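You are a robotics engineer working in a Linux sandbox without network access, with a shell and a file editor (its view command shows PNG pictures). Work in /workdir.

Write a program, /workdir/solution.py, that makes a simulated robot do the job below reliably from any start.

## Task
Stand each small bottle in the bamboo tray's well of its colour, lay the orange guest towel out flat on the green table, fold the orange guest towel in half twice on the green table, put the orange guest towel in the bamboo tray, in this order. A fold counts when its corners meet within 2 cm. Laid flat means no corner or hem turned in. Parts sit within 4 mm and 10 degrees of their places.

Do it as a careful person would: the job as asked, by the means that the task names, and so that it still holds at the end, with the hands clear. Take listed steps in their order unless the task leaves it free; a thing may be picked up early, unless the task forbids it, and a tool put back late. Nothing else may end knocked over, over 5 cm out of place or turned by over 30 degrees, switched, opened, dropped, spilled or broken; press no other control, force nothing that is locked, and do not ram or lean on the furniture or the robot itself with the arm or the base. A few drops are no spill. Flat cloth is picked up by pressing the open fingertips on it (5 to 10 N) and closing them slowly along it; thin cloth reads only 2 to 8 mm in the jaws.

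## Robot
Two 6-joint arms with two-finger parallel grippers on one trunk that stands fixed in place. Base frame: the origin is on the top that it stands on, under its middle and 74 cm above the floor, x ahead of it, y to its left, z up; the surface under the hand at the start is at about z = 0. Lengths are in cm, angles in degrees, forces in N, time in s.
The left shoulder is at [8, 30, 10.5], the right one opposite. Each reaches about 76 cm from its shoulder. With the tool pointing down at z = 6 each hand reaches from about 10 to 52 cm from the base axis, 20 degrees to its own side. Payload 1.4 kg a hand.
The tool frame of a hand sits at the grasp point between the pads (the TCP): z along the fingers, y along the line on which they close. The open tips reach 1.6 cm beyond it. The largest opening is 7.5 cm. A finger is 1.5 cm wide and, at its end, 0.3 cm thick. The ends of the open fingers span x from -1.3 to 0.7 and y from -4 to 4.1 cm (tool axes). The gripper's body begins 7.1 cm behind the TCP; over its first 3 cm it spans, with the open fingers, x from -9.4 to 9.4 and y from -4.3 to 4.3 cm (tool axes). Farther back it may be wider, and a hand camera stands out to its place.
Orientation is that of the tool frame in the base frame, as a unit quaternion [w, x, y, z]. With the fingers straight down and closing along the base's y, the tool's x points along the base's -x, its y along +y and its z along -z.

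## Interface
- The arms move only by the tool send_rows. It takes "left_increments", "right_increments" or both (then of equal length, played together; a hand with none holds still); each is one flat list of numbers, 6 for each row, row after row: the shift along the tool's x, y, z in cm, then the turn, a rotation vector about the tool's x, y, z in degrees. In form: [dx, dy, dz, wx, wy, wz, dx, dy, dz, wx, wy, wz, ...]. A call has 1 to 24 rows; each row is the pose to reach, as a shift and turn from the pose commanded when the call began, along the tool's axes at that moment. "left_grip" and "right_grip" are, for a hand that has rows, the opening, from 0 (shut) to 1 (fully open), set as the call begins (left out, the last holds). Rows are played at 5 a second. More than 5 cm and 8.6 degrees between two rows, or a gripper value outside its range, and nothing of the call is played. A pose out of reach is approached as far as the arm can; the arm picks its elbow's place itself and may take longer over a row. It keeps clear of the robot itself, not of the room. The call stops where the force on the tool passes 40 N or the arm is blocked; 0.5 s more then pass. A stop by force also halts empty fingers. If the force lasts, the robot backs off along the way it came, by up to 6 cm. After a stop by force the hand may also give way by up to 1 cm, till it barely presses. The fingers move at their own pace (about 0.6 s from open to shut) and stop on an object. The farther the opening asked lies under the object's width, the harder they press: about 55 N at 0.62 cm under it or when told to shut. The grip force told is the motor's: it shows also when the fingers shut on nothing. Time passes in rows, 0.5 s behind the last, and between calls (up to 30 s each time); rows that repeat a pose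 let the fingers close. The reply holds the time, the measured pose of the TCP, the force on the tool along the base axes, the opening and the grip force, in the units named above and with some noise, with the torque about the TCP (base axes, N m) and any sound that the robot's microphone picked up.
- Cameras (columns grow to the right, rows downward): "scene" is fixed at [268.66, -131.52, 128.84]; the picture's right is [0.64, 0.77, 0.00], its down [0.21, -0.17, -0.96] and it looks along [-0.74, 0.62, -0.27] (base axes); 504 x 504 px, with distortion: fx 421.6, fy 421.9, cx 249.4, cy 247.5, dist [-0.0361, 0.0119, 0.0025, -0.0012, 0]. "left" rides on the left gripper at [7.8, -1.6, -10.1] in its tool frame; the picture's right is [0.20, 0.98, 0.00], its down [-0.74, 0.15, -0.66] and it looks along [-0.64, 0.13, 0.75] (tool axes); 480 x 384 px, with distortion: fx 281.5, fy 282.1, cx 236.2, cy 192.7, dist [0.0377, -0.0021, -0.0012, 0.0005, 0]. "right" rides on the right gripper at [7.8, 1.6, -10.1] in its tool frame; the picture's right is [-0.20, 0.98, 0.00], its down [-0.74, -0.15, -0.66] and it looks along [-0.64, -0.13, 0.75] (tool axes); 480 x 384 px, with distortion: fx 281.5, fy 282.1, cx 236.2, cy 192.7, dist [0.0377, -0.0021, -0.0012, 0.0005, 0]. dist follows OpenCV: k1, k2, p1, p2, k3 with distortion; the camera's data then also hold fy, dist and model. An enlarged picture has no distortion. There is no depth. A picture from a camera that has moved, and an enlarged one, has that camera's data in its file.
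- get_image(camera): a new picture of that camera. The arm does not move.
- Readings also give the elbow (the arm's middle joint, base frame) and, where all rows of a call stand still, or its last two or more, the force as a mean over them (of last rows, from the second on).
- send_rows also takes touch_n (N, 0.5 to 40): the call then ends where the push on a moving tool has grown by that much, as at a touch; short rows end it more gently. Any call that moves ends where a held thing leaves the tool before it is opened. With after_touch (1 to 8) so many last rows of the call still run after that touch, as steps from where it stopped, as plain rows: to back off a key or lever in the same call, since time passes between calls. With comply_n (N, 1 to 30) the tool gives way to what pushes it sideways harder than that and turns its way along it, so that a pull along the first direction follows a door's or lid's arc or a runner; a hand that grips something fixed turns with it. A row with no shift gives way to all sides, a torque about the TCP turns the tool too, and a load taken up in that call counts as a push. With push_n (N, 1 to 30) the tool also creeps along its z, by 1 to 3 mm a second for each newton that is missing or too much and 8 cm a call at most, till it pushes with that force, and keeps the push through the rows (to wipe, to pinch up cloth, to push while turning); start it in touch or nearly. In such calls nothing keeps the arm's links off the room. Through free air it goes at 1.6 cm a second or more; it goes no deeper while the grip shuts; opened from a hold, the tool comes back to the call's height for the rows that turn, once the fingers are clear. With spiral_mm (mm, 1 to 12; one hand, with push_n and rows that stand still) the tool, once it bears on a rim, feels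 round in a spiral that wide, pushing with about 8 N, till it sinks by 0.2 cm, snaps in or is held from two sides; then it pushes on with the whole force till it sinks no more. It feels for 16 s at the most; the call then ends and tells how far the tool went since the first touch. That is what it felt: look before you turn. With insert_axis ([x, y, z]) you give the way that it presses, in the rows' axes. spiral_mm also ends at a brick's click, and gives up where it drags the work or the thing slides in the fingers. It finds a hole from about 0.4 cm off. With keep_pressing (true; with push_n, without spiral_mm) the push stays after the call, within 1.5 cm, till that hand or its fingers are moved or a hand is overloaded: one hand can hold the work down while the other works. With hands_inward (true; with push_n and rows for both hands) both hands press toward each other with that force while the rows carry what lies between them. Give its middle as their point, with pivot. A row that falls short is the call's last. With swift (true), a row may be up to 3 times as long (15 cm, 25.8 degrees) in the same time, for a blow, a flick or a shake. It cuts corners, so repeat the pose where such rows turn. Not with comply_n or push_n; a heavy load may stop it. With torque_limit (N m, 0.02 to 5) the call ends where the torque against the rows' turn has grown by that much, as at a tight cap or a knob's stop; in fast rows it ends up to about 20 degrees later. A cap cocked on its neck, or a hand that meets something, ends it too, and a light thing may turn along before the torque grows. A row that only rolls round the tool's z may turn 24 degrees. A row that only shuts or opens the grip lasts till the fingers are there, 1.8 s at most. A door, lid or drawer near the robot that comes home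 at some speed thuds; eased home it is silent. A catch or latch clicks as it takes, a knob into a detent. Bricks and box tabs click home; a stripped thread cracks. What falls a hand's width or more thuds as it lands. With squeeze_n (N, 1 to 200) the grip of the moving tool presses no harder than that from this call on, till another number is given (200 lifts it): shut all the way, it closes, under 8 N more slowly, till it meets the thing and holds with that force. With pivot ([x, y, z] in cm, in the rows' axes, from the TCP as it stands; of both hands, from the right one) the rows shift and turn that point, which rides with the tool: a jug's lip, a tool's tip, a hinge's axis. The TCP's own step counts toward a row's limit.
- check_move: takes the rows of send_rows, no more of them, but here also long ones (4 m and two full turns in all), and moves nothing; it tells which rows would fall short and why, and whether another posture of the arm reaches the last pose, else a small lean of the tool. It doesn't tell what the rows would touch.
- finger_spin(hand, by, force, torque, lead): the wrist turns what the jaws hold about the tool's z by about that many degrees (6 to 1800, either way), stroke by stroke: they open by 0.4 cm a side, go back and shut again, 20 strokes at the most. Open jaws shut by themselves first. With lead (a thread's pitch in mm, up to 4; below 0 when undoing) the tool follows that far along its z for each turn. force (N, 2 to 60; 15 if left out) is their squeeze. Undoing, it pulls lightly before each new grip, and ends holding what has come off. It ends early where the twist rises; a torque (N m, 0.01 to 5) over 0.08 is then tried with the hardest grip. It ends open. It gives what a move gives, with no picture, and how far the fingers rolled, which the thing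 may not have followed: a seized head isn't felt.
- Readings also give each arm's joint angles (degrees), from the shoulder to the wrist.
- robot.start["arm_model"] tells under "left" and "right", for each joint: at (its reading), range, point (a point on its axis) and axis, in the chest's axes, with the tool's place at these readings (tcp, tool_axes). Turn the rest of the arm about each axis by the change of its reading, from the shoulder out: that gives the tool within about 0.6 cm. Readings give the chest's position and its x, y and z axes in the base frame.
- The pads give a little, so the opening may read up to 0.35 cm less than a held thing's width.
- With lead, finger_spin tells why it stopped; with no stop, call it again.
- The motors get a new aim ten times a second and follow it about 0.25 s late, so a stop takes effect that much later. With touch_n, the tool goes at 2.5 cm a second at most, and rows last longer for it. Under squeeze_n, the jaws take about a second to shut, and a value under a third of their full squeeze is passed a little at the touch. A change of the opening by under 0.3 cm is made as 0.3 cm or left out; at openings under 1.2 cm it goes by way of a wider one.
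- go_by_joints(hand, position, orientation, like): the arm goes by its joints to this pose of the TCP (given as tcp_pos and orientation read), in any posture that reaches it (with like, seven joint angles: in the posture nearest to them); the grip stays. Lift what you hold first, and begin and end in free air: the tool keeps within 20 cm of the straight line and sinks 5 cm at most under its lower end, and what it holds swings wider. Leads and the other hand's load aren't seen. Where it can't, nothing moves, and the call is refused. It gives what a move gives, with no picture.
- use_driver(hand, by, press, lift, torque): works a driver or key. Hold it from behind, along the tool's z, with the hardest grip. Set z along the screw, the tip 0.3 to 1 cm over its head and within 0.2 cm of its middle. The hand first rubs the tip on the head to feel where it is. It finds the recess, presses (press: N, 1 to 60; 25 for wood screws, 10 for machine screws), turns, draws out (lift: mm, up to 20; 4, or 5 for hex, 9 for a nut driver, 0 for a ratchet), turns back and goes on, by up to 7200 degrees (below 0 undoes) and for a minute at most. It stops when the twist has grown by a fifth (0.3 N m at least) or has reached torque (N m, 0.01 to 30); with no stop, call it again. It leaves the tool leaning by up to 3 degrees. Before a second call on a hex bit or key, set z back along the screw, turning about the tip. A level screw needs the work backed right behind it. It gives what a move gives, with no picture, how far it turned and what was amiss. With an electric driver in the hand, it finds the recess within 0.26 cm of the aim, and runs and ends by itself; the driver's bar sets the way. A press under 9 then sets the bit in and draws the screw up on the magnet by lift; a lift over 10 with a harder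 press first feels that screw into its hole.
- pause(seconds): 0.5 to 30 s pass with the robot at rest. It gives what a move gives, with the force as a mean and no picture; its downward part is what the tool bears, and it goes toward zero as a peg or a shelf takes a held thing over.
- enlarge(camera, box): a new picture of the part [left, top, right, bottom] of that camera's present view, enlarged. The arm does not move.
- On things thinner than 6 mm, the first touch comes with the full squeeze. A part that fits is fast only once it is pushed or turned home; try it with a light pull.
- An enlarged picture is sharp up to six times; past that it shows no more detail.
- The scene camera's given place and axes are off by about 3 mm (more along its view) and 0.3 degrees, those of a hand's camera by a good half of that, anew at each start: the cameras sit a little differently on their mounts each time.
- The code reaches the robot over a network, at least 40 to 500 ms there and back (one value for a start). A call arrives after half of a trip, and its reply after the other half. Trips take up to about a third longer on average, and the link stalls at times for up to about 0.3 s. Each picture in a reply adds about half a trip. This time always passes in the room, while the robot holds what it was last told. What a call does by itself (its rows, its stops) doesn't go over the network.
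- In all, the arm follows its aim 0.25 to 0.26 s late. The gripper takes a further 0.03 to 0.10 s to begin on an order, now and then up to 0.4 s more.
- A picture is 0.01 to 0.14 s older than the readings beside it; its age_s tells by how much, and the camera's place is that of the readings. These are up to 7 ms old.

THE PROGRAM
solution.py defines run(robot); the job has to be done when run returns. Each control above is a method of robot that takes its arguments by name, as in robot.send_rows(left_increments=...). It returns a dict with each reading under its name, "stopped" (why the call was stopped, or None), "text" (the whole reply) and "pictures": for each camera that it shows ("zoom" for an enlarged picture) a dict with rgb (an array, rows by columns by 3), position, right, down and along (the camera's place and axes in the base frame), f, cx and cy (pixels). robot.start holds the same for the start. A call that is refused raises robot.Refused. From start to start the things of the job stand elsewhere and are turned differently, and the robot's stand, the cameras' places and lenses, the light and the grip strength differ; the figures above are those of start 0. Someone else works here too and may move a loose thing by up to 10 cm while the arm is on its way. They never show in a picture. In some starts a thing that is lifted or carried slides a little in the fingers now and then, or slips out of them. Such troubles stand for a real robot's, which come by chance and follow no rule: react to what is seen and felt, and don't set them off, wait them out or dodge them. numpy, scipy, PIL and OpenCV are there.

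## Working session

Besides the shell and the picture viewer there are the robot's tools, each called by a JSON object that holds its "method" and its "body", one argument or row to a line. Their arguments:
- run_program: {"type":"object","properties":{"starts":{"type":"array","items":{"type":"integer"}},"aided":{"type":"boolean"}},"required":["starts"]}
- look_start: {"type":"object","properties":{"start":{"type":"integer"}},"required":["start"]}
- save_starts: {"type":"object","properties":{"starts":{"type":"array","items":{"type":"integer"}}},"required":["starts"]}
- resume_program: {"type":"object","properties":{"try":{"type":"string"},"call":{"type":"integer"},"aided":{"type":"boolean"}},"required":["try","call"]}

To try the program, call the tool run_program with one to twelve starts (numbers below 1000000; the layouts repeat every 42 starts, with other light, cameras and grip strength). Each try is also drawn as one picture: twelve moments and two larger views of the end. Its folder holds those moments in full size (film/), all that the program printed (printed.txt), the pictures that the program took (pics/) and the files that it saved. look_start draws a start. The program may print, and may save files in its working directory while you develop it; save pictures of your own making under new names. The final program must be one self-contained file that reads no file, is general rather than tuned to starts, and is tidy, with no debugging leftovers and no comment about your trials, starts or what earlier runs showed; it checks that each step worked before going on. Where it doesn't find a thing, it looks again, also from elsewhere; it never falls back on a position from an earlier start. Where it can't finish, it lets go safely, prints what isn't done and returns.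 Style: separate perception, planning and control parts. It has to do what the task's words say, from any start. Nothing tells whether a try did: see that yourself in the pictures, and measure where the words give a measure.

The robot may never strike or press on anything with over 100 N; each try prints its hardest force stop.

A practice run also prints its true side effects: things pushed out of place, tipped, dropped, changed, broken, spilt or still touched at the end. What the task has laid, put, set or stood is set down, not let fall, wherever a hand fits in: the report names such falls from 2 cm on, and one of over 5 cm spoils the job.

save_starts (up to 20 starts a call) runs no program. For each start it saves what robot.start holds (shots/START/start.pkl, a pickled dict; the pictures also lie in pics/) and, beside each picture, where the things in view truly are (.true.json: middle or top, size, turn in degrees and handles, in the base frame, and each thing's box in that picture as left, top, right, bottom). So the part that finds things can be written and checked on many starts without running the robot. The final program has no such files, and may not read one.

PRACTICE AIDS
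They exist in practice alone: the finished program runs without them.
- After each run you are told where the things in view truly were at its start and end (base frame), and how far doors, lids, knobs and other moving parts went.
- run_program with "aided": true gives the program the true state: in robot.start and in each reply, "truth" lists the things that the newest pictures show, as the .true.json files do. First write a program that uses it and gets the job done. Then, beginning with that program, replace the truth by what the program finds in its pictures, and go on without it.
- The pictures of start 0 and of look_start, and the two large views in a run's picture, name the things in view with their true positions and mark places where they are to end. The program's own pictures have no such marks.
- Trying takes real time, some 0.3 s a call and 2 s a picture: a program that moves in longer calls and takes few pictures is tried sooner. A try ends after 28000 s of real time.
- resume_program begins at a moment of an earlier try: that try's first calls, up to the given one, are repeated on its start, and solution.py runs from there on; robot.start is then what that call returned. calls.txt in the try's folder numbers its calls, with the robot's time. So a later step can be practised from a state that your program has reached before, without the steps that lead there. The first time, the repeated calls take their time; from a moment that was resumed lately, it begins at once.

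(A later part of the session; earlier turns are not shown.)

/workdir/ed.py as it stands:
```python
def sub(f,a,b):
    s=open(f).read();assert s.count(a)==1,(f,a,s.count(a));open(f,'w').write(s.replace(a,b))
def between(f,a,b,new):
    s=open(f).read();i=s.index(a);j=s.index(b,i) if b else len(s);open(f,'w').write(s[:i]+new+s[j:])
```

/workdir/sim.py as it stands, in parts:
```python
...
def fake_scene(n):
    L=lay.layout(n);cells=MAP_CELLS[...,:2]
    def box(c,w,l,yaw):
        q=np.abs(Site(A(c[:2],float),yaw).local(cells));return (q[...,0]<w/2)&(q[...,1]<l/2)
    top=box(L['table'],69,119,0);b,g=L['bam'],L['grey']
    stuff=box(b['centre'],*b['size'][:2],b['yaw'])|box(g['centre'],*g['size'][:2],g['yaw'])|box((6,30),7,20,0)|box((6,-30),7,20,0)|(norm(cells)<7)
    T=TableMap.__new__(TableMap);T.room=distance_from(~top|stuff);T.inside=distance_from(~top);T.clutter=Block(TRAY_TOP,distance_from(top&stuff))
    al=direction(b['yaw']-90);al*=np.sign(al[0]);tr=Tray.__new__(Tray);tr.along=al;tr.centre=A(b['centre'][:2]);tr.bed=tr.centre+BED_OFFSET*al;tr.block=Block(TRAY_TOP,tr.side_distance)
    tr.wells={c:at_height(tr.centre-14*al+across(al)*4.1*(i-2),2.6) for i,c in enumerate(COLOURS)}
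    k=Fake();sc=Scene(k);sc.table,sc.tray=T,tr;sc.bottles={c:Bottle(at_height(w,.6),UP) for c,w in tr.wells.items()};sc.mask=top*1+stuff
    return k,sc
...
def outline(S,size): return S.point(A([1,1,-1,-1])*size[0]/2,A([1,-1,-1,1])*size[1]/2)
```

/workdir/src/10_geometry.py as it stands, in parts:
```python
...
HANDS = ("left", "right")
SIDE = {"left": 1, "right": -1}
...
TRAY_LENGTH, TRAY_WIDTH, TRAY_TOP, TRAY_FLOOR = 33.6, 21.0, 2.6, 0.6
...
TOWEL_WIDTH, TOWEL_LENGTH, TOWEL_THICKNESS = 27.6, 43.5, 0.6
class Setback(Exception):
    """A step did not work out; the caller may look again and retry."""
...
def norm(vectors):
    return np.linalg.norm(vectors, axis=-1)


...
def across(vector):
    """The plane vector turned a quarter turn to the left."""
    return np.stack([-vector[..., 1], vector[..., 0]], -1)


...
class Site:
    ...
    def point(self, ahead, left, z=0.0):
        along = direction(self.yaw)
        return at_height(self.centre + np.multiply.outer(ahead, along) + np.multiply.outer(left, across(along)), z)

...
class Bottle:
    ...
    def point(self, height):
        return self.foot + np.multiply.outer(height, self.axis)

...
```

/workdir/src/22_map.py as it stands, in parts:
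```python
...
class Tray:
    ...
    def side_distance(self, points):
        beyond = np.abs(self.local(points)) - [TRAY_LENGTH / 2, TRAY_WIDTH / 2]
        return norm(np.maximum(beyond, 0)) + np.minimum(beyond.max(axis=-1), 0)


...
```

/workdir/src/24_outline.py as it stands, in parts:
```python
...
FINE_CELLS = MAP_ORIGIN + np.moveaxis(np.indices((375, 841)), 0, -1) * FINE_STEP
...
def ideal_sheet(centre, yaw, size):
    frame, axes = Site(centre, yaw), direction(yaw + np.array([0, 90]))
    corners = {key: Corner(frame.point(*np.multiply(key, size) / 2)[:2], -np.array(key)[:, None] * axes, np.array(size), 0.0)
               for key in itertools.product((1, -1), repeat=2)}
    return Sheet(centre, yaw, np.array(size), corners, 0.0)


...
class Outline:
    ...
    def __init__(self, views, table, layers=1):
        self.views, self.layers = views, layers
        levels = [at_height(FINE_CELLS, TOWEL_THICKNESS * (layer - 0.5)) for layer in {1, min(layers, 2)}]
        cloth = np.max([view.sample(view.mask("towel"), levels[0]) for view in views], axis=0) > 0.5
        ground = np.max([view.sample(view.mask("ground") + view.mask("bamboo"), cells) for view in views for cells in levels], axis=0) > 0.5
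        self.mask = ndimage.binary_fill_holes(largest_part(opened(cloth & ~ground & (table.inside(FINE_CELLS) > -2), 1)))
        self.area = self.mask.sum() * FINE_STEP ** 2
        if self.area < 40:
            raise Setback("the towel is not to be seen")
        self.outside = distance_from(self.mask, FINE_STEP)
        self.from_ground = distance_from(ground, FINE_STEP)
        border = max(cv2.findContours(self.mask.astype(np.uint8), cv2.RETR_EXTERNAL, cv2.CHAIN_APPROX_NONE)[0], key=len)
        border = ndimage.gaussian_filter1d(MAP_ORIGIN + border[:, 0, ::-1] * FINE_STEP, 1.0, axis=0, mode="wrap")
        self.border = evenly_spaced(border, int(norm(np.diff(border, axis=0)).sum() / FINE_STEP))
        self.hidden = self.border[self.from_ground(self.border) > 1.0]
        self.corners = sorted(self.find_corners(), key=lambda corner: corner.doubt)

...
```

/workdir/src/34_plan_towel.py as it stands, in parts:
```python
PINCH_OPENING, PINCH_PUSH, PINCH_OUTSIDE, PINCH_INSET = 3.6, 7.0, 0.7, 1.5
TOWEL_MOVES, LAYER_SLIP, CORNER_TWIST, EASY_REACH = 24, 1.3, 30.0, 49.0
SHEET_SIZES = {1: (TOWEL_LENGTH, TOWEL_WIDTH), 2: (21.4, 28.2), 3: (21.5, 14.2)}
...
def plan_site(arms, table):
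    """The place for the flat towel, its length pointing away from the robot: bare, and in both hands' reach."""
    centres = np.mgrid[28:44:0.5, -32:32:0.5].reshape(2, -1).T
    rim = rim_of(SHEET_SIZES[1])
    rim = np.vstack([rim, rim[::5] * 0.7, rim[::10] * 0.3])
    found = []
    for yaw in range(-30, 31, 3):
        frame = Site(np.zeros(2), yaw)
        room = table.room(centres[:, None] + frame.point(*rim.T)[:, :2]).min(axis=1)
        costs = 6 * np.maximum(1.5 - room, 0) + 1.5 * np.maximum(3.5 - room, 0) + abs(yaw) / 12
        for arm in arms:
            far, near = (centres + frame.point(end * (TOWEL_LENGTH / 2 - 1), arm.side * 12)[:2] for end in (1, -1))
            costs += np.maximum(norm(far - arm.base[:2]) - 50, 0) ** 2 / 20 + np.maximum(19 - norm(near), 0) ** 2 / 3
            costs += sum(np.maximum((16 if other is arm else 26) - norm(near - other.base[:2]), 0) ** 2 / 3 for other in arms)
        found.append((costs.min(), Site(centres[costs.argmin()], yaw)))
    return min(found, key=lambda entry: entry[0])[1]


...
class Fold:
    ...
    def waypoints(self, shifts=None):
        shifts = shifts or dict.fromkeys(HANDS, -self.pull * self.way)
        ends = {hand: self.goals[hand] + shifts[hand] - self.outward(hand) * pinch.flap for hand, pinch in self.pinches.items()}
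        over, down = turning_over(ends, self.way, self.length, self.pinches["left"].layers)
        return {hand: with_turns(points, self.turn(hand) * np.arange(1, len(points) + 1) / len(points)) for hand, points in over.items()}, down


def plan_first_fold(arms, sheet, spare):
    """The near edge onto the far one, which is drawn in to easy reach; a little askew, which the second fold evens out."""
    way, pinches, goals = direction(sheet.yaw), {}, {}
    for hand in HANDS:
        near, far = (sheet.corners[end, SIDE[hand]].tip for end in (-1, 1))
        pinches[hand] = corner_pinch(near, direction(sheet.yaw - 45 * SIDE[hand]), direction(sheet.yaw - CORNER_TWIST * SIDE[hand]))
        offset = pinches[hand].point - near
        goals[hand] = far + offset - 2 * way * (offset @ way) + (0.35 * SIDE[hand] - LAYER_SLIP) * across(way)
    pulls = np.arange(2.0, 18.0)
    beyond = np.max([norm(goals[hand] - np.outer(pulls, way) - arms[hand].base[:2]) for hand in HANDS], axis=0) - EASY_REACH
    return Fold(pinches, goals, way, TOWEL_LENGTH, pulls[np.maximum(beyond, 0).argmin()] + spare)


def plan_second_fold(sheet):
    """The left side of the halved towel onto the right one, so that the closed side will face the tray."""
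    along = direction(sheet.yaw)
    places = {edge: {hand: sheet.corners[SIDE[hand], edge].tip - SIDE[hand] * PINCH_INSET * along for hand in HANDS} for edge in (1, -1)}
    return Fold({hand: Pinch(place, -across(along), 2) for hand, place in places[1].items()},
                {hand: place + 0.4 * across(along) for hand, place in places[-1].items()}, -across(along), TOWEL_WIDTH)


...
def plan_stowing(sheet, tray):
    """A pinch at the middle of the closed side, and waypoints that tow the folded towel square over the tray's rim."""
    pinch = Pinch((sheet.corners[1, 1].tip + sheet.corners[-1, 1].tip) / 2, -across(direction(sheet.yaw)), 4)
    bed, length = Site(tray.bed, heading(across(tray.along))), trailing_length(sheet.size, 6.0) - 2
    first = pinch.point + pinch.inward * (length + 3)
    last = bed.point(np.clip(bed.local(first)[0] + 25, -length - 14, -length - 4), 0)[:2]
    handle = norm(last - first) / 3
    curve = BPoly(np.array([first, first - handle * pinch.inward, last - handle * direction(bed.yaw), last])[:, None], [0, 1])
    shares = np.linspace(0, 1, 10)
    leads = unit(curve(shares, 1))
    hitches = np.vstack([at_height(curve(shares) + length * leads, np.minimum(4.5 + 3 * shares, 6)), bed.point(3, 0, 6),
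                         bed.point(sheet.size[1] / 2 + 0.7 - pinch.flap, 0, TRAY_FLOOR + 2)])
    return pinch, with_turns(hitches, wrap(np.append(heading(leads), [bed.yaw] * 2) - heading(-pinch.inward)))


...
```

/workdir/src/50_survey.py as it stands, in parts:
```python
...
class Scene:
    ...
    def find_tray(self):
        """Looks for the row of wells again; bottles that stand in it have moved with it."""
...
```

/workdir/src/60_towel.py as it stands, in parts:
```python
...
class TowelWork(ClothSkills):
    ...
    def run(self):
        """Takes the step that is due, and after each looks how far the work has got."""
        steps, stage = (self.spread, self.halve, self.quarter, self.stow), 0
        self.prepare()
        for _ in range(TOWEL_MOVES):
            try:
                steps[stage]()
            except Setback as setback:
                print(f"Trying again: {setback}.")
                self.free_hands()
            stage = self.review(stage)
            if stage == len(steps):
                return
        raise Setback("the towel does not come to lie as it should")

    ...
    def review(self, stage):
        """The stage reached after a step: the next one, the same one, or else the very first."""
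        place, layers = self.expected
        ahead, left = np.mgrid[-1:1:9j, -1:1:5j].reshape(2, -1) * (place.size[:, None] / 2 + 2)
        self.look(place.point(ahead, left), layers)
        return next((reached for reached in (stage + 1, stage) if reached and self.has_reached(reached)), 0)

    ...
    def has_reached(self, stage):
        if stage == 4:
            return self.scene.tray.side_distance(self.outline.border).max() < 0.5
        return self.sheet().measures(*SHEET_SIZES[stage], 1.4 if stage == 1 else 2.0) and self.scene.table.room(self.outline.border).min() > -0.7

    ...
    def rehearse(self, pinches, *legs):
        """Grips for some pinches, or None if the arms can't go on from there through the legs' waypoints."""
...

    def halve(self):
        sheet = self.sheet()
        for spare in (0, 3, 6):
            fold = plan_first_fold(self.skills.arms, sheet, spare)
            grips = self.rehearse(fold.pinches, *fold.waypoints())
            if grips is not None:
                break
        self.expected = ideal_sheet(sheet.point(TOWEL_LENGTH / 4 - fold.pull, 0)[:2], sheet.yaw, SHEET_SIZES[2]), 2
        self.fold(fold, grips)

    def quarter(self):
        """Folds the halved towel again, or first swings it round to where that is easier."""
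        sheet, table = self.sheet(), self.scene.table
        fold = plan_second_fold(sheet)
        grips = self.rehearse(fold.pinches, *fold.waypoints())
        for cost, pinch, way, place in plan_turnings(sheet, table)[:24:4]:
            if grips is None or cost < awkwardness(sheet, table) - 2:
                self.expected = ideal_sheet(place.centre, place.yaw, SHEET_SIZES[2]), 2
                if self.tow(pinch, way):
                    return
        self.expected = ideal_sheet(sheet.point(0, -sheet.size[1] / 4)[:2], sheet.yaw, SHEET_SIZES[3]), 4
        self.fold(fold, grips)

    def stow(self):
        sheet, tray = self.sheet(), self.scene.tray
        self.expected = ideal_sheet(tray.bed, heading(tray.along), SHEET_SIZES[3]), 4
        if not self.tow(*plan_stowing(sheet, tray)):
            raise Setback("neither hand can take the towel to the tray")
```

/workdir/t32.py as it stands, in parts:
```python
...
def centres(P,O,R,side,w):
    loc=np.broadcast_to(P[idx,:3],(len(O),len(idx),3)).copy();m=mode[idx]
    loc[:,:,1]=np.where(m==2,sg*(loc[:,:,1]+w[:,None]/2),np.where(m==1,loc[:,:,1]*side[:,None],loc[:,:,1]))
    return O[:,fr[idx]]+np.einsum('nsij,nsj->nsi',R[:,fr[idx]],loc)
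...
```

```bash
cd /workdir && grep -n "EASY_REACH" src/*.py && python3 - <<'E'
from ed import *
P='src/34_plan_towel.py';T='src/60_towel.py'
sub(P,'CORNER_TWIST, EASY_REACH = 24, 1.3, 30.0, 49.0','FOLD_REACH = 24, 1.4, 49.0')
sub(P,'axis=0) - EASY_REACH','axis=0) - FOLD_REACH')
sub(P,'def plan_first_fold(arms, sheet, spare):','def plan_first_fold(arms, sheet, twists, spare):')
sub(P,'sheet.yaw - CORNER_TWIST * SIDE[hand]','sheet.yaw - twists[hand] * SIDE[hand]')
sub(P,'(0.35 * SIDE[hand] - LAYER_SLIP) * across(way)','(0.35 * SIDE[hand] - LAYER_SLIP) * across(way) + 0.3 * way')
sub(P,'{hand: place + 0.4 * across(along) for hand, place in places[-1].items()}','{hand: place + 0.4 * across(along) - 0.3 * along for hand, place in places[-1].items()}')
sub(P,'-length - 14, -length - 4','-length - 10, -length - 4')
sub(P,'pinch.flap, 0, TRAY_FLOOR + 2)','pinch.flap, 0, TRAY_TOP + 0.5)')
between(P,'        room = table.room(centres','        found.append','''        points = centres[:, None] + frame.point(*rim.T)[:, :2]
        room, inside = table.clutter.side_distance(points).min(axis=1), table.inside(points).min(axis=1)
        costs = 8 * np.maximum(1.5 - room, 0) + 2 * np.maximum(0.5 - inside, 0) + 1.5 * np.maximum(3.5 - np.minimum(room, inside), 0) + abs(yaw) / 12
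        for arm in arms:
            far, near = (centres + frame.point(end * TOWEL_LENGTH / 2, arm.side * TOWEL_WIDTH / 2)[:2] for end in (1, -1))
            costs += np.maximum(norm(far - arm.base[:2]) - 51, 0) ** 2 / 30 + np.maximum(19 - norm(near), 0) ** 2 / 6
            cramped = np.maximum(1.3 - norm((near - arm.base[:2]) / [9.5, 14.5]), 0)
            costs += 10 * cramped + 100 * np.maximum(cramped - 0.2, 0)
''')
between(T,'    def halve(self):','    def quarter','''    def halve(self):
        """The corners are pinched aslant, which keeps the wrists apart and the cameras off the arms."""
        sheet = self.sheet()
        for spare, twists in itertools.product((0, 4), ((30, 30), (45, 30), (30, 45), (60, 30), (30, 60), (15, 15))):
            fold = plan_first_fold(self.skills.arms, sheet, dict(zip(HANDS, twists)), spare)
            grips = self.rehearse(fold.pinches, *fold.waypoints())
            if grips is not None:
                self.expected = ideal_sheet(sheet.point(TOWEL_LENGTH / 4 - fold.pull, 0)[:2], sheet.yaw, SHEET_SIZES[2]), 2
                return self.fold(fold, grips)
        raise Setback("the hands can't fold the towel where it lies")

''')
sub(T,'''        steps, stage = (self.spread, self.halve, self.quarter, self.stow), 0
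''','''        steps, stage, stalls = (self.spread, self.halve, self.quarter, self.stow), 0, 0
''')
sub(T,'''            stage = self.review(stage)
''','''            reached = self.review(stage)
            stalls = stalls + 1 if reached == stage else 0
            stage = reached if stalls <= stage else 0
''')
sub(T,'self.scene.table.room(self.outline.border).min() > -0.7','self.scene.table.clutter.side_distance(self.outline.border).min() > -0.7')
sub(T,'''        sheet, tray = self.sheet(), self.scene.tray
        self.expected = ideal_sheet(tray.bed''','''        self.scene.find_tray()
        sheet, tray = self.sheet(), self.scene.tray
        self.expected = ideal_sheet(tray.bed''')
sub('src/24_outline.py','table.inside(FINE_CELLS) > -2','table.inside(FINE_CELLS) > -3')
E
export OMP_NUM_THREADS=1; timeout 550 python3 t40.py 'range(0,42,2)' > view/a.txt 2>&1 & timeout 550 python3 t40.py 'range(1,42,2)' > view/b.txt 2>&1; wait; cat view/a.txt view/b.txt | sort -n | sed 's/\. / /g; s/\.\]/]/g; s/  */ /g'
```

```text
src/32_plan_bottles.py:3:BOTTLE_OPENING, GRIP_HEIGHT, EASY_REACH = 4.8, 5.7, 46.0
src/34_plan_towel.py:4:TOWEL_MOVES, LAYER_SLIP, CORNER_TWIST, EASY_REACH = 24, 1.3, 30.0, 49.0
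src/34_plan_towel.py:93:    beyond = np.max([norm(goals[hand] - np.outer(pulls, way) - arms[hand].base[:2]) for hand in HANDS], axis=0) - EASY_REACH
src/55_bottles.py:168:        if norm((scene.bottles[colour].foot - skills.arms[placer].base)[:2]) > EASY_REACH:
 [0,W.halve,W.quarter,W.stow][stage]();W.S=W.expected[0];W.note+=f' {W.S.centre.round()} {W.S.yaw:.0f}'
 [0,W.halve,W.quarter,W.stow][stage]();W.S=W.expected[0];W.note+=f' {W.S.centre.round()} {W.S.yaw:.0f}'
 ~~~~~~~~~~~~~~~~~~~~~~~~~~~~~~~~~~~^^
 ~~~~~~~~~~~~~~~~~~~~~~~~~~~~~~~~~~~^^
 File "/workdir/t40.py", line 18, in <module>
 File "/workdir/t40.py", line 18, in <module>
 File "<string>", line 1533, in snap
 File "<string>", line 1533, in snap
 File "<string>", line 1538, in view_from
 File "<string>", line 1538, in view_from
 File "<string>", line 1611, in study
 File "<string>", line 1611, in study
 File "<string>", line 1652, in find_tray
 File "<string>", line 1652, in find_tray
 File "<string>", line 2243, in stow
 File "<string>", line 2243, in stow
AttributeError: 'R' object has no attribute 'get_image'
AttributeError: 'R' object has no attribute 'get_image'
Traceback (most recent call last):
Traceback (most recent call last):
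```

```bash
cd /workdir && sed -i 's/sc.mask=top\*1+stuff/sc.mask=top*1+stuff;sc.find_tray=lambda:0/' sim.py; export OMP_NUM_THREADS=1; timeout 550 python3 t40.py 'range(0,42,2)' > view/a.txt 2>&1 & timeout 550 python3 t40.py 'range(1,42,2)' > view/b.txt 2>&1; wait; cat view/a.txt view/b.txt | sort -n | sed 's/\. / /g; s/\.\]/]/g; s/  */ /g; s/\[l-1[^]]*\]//' | awk '{print substr($0,1,150)}'
```

```text
0 [37 -3.5] 0  [38 -4] 0 [l-90/9 >0] [32 -3] 26 [l25/12 r27/15 >18/9] [35 -9] 26 [l26/16 >1] [36 31] 23 6s
1 [36.5 -2.5] 0  [38 -2] 0 [l-89/12 >0] [34 -3] 25 [l25/9 r27/22 >23/8] [37 -9] 25 [l25/16 >0] [40 29] 12 7s
2 [37 -4.5] 0  [38 -4] 0 [l-90/8 >0] [35 -6] 24 [l-156/12 r26/25 >20/17] [ 38 -12] 24 [l24/16 >1] [45 26] 8 6s
3 [34.5 0 ] 0  [39 0] 0 [l-90/8 >0] [32 1] 30 [l29/12 r30/15 >13/9] [35 -5] 30 [l30/16 >0] [45 35] -5 5s
4 [32 -3] -6 [l54/3 r114/5 >9/0] [37 -4] -6 [l-96/8 >0] [32 -5] 25  [ 35 -11] 25 [l25/16 >1] [36 27] -21 5s
5 [35.5 1.5] 0  [40 2] 0 [l-90/8 >0] [32 3] 31 [l31/9 r33/18 >11/9] [35 -3] 31 [l31/16 >0] [35 35] 7 5s
6 [34.5 0 ] 0  [39 0] 0 [l-90/8 >0] [32 1] 30 [l29/9 r31/18 >13/9] [35 -5] 30 [l30/16 >0] [39 32] -10 5s
7 [34.5 -5.5] -9  [34 -5] -9 [l-99/9 >0] [31 -8] 23 [l-157/8 r24/15 >20/16] [ 34 -15] 23 [l23/16 >0] [41 22] -10 6s
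8 [34.5 0 ] 0  [39 0] 0 [l-90/8 >0] [37 -3] 27 [l29/37 r29/37 >25/11] [40 -9] 27 [l27/16 >0] [36 28] 1 7s
9 [34.5 0 ] 0  [39 0] 0 [l-90/8 >0] [32 1] 30 [l29/12 r30/15 >13/9] [35 -5] 30 [l30/16 >0] [34 35] -3 6s
10 [37 -5.5] 0  [37 -6] 0 [l-90/8 >0] [34 -7] 24 [l-156/9 r25/22 >20/17] [ 37 -13] 24 [l24/16 >0] [38 24] -7 7s
11 [38 8] 0  [37 8] 0 [l-90/8 >0] [31 6] 36 [l35/12 r37/15 >8/8] [35 0] 36 [l36/16 >1] [39 44] 18 5s
12 [34.5 0 ] 0  [39 0] 0 [l-90/8 >0] [32 1] 30 [l29/12 r30/15 >13/9] [35 -5] 30 [l30/16 >0] [33 36] -5 7s
13 [34.5 -5 ] -12 [l48/12 r108/5 >9/0] [33 -5] -12  [31 -9] 22 [l21/12 r23/15 >26/8] [ 33 -16] 22 [l22/16 >0] [41 24] -18 6s
14 [37 -5] 0  [38 -5] 0 [l-90/9 >0] [36 -8] 24 [l-155/15 r26/33 >23/19] [ 39 -14] 24 [l24/16 >1] [45 23] 1 9s
15 [34.5 0 ] 0  [39 0] 0 [l-90/8 >0] [32 1] 30 [l29/9 r31/18 >13/9] [35 -5] 30 [l30/16 >0] [37 33] -17 6s
16 [38 8] 0  [37 8] 0 [l-90/8 >0] [28 9] 31 [l31/8 r34/37 >8/6] [32 3] 31 [l31/16 >0] [34 42] -14 5s
17 [34.5 0 ] 0  [39 0] 0 [l-90/9 >0] [34 -0] 28 [l28/8 r29/25 >20/9] [37 -7] 28 [l28/16 >0] [42 31] 1 7s
18 [34.5 0 ] 0  [39 0] 0 [l-90/9 >0] [34 -0] 28 [l27/9 r29/22 >20/9] [37 -7] 28 [l28/16 >1] [38 33] 13 5s
19 [34.5 0 ] 0  [39 0] 0 [l-90/8 >0] [34 -0] 28 [l27/9 r29/22 >20/9] [37 -7] 28 [l28/16 >0] [33 31] 6 6s
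20 [ 35 -22] 15  [ 29 -24] 15 [l14/12 r16/15 >51/4] [ 31 -30] 15 FAIL3 neither hand can take the towel to the tray 6s
21 [34.5 0 ] 0  [39 0] 0 [l-90/8 >0] [36 -2] 26 [l26/8 r28/29 >24/9] [39 -8] 26 [l26/16 >1] [46 30] 5 9s
22 [38 -8.5] 0  [36 -8] 0 [l-90/8 >0] [32 -9] 23 [l-157/9 r24/18 >23/15] [ 35 -15] 23 [l23/16 >0] [38 22] -17 8s
23 [32 0] 0  [40 0] 0 [l-90/8 >0] [32 1] 30 [l29/9 r31/18 >14/9] [36 -5] 30 [l30/16 >0] [37 32] -7 7s
24 [37.5 -6.5] 0  [36 -6] 0 [l-90/8 >0] [33 -8] 24 [l-156/8 r25/22 >21/17] [ 36 -14] 24 [l24/16 >0] [35 24] -12 7s
25 [34.5 0 ] 0  [39 0] 0 [l-90/8 >0] [32 1] 30 [l29/9 r31/18 >13/9] [35 -5] 30 [l30/16 >0] [38 32] -16 6s
26 [33.5 -1.5] 0  [39 -2] 0 [l-90/8 >0] [37 -4] 27 [l-153/15 r29/33 >21/16] [ 40 -11] 27 [l27/16 >0] [39 26] 4 7s
27 [34.5 0 ] 0  [39 0] 0 [l-90/8 >0] [32 1] 30 [l29/12 r30/15 >13/9] [35 -5] 30 [l30/16 >0] [38 39] -9 5s
28 [32.5 -2 ] 0  [39 -2] 0 [l-90/8 >0] [36 -4] 26 [l-64/8 >6] [35 -4] 28 [l-62/8 >5] [35 -4] 34 [l-56/8 >6] [34 -4] 36 5s
29 [33.5 23.5] -9 FAIL1 the hands can't fold the towel where it lies 2s
30 [32 0] 0  [40 0] 0 [l-90/8 >0] [32 1] 30 [l-150/12 r31/18 >10/12] [36 -5] 30 [l30/16 >0] [41 32] 2 7s
31 [34.5 0 ] 0  [39 0] 0 [l-90/9 >0] [36 -2] 26 [l26/8 r28/29 >24/9] [39 -8] 26 [l26/16 >1] [44 30] 0 8s
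32 [ 35 -21.5] 15  [ 29 -23] 15 [l14/12 r16/15 >50/4] [ 31 -30] 15 [r15/16 >14] [32 11] -7 7s
33 [37.5 -7 ] 0  [36 -7] 0 [l-90/8 >0] [33 -9] 26 [l-153/9 r28/22 >22/17] [ 36 -15] 26 [l26/16 >0] [34 22] -7 8s
34 [38 7.5] 0  [38 8] 0 [l-90/8 >0] [31 5] 38 [l38/12 r39/15 >8/9] [36 -0] 38 [l38/16 >0] [35 40] -1 5s
35 [33 0.5] 0  [40 0] 0 [l-90/8 >0] [31 2] 31 [l31/12 r32/15 >12/9] [35 -4] 31 [l31/16 >0] [39 39] 6 7s
36 [35 -5] -9  [35 -5] -9 [l-99/9 >0] [31 -8] 23 [l-157/8 r24/15 >19/16] [ 34 -14] 23 [l23/16 >0] [41 23] -9 6s
37 [35 22] -15 FAIL1 the hands can't fold the towel where it lies 2s
38 [37.5 7.5] 0 [l60/3 r120/3 >7/3] [37 8] 0 [l-90/8 >0] [29 7] 36 [l35/12 r37/15 >7/7] [34 1] 36 [l36/16 >0] [39 45] 11 6s
39 [33.5 27.5] -6 [l54/12 r115/24 >0/16] [27 28] -6 [l84/8 >21] [26 24] 20 FAIL2 the hands can't get at the towel 5s
40 [34.5 0 ] 0  [39 0] 0 [l-90/8 >0] [32 1] 30 [l29/12 r30/15 >13/9] [35 -5] 30 [l30/16 >0] [41 37] 12 5s
41 [37 5.5] 0  [39 6] 0 [l-90/8 >0] [32 5] 34 [l33/12 r35/15 >9/9] [36 -1] 34 [l34/16 >0] [32 51] 18 5s
```

```bash
cd /workdir; ls; wc -l src/*.py exp/*.py
```

```text
__pycache__
build.sh
cal0.pkl
cal0.py
cal1.py
cal2.pkl
chk.pkl
col0.py
col3.pkl
dev.py
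ed.py
exp
fake.py
kin0.py
lay.py
lay2.py
lib0.py
lm.py
mont.py
mrun.py
off.py
per0.py
pics
pm.py
pnp0.py
runs
shots
sim.py
solution.py
sph.pkl
src
start0
stops.py
summ.py
t1.py
t10.py
t11.py
t12.py
t13.py
t14.py
t15.py
t16.py
t17.py
t18.py
t19.py
t2.py
t20.py
t21.py
t22.py
t23.py
t24.py
t25.py
t26.py
t27.py
t28.py
t29.py
t3.py
t30.py
t31.py
t32.py
t33.py
t34.py
t35.py
t36.py
t37.py
t38.py
t39.py
t4.py
t40.py
t41.py
t42.py
t43.py
t5.py
t6.py
t7.py
t8.py
t9.py
tcal.py
tcal2.py
tcal3.py
tcal4.py
tcal5.py
tcal6.py
tcal7.py
tcol.py
tcol2.py
tcol3.py
tmap.py
tr.py
view
   341 src/10_geometry.py
   308 src/20_perception.py
   103 src/22_map.py
   114 src/24_outline.py
    99 src/30_planning.py
   117 src/32_plan_bottles.py
   286 src/34_plan_towel.py
   116 src/40_control.py
    61 src/45_skills.py
   158 src/50_survey.py
   193 src/55_bottles.py
   351 src/60_towel.py
    73 exp/common.py
    11 exp/e1.py
    10 exp/e10.py
    11 exp/e11.py
    10 exp/e12.py
    12 exp/e13.py
     7 exp/e14.py
    28 exp/e15.py
     7 exp/e16.py
     6 exp/e17.py
    14 exp/e18.py
     4 exp/e19.py
    14 exp/e2.py
     5 exp/e20.py
    25 exp/e21.py
    22 exp/e22.py
    18 exp/e23.py
    22 exp/e24.py
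    18 exp/e25.py
    13 exp/e3.py
    19 exp/e4.py
     5 exp/e5.py
    15 exp/e6.py
    16 exp/e7.py
    11 exp/e8.py
    38 exp/e9.py
    20 exp/ed.py
   119 exp/tw.py
  2820 total
```

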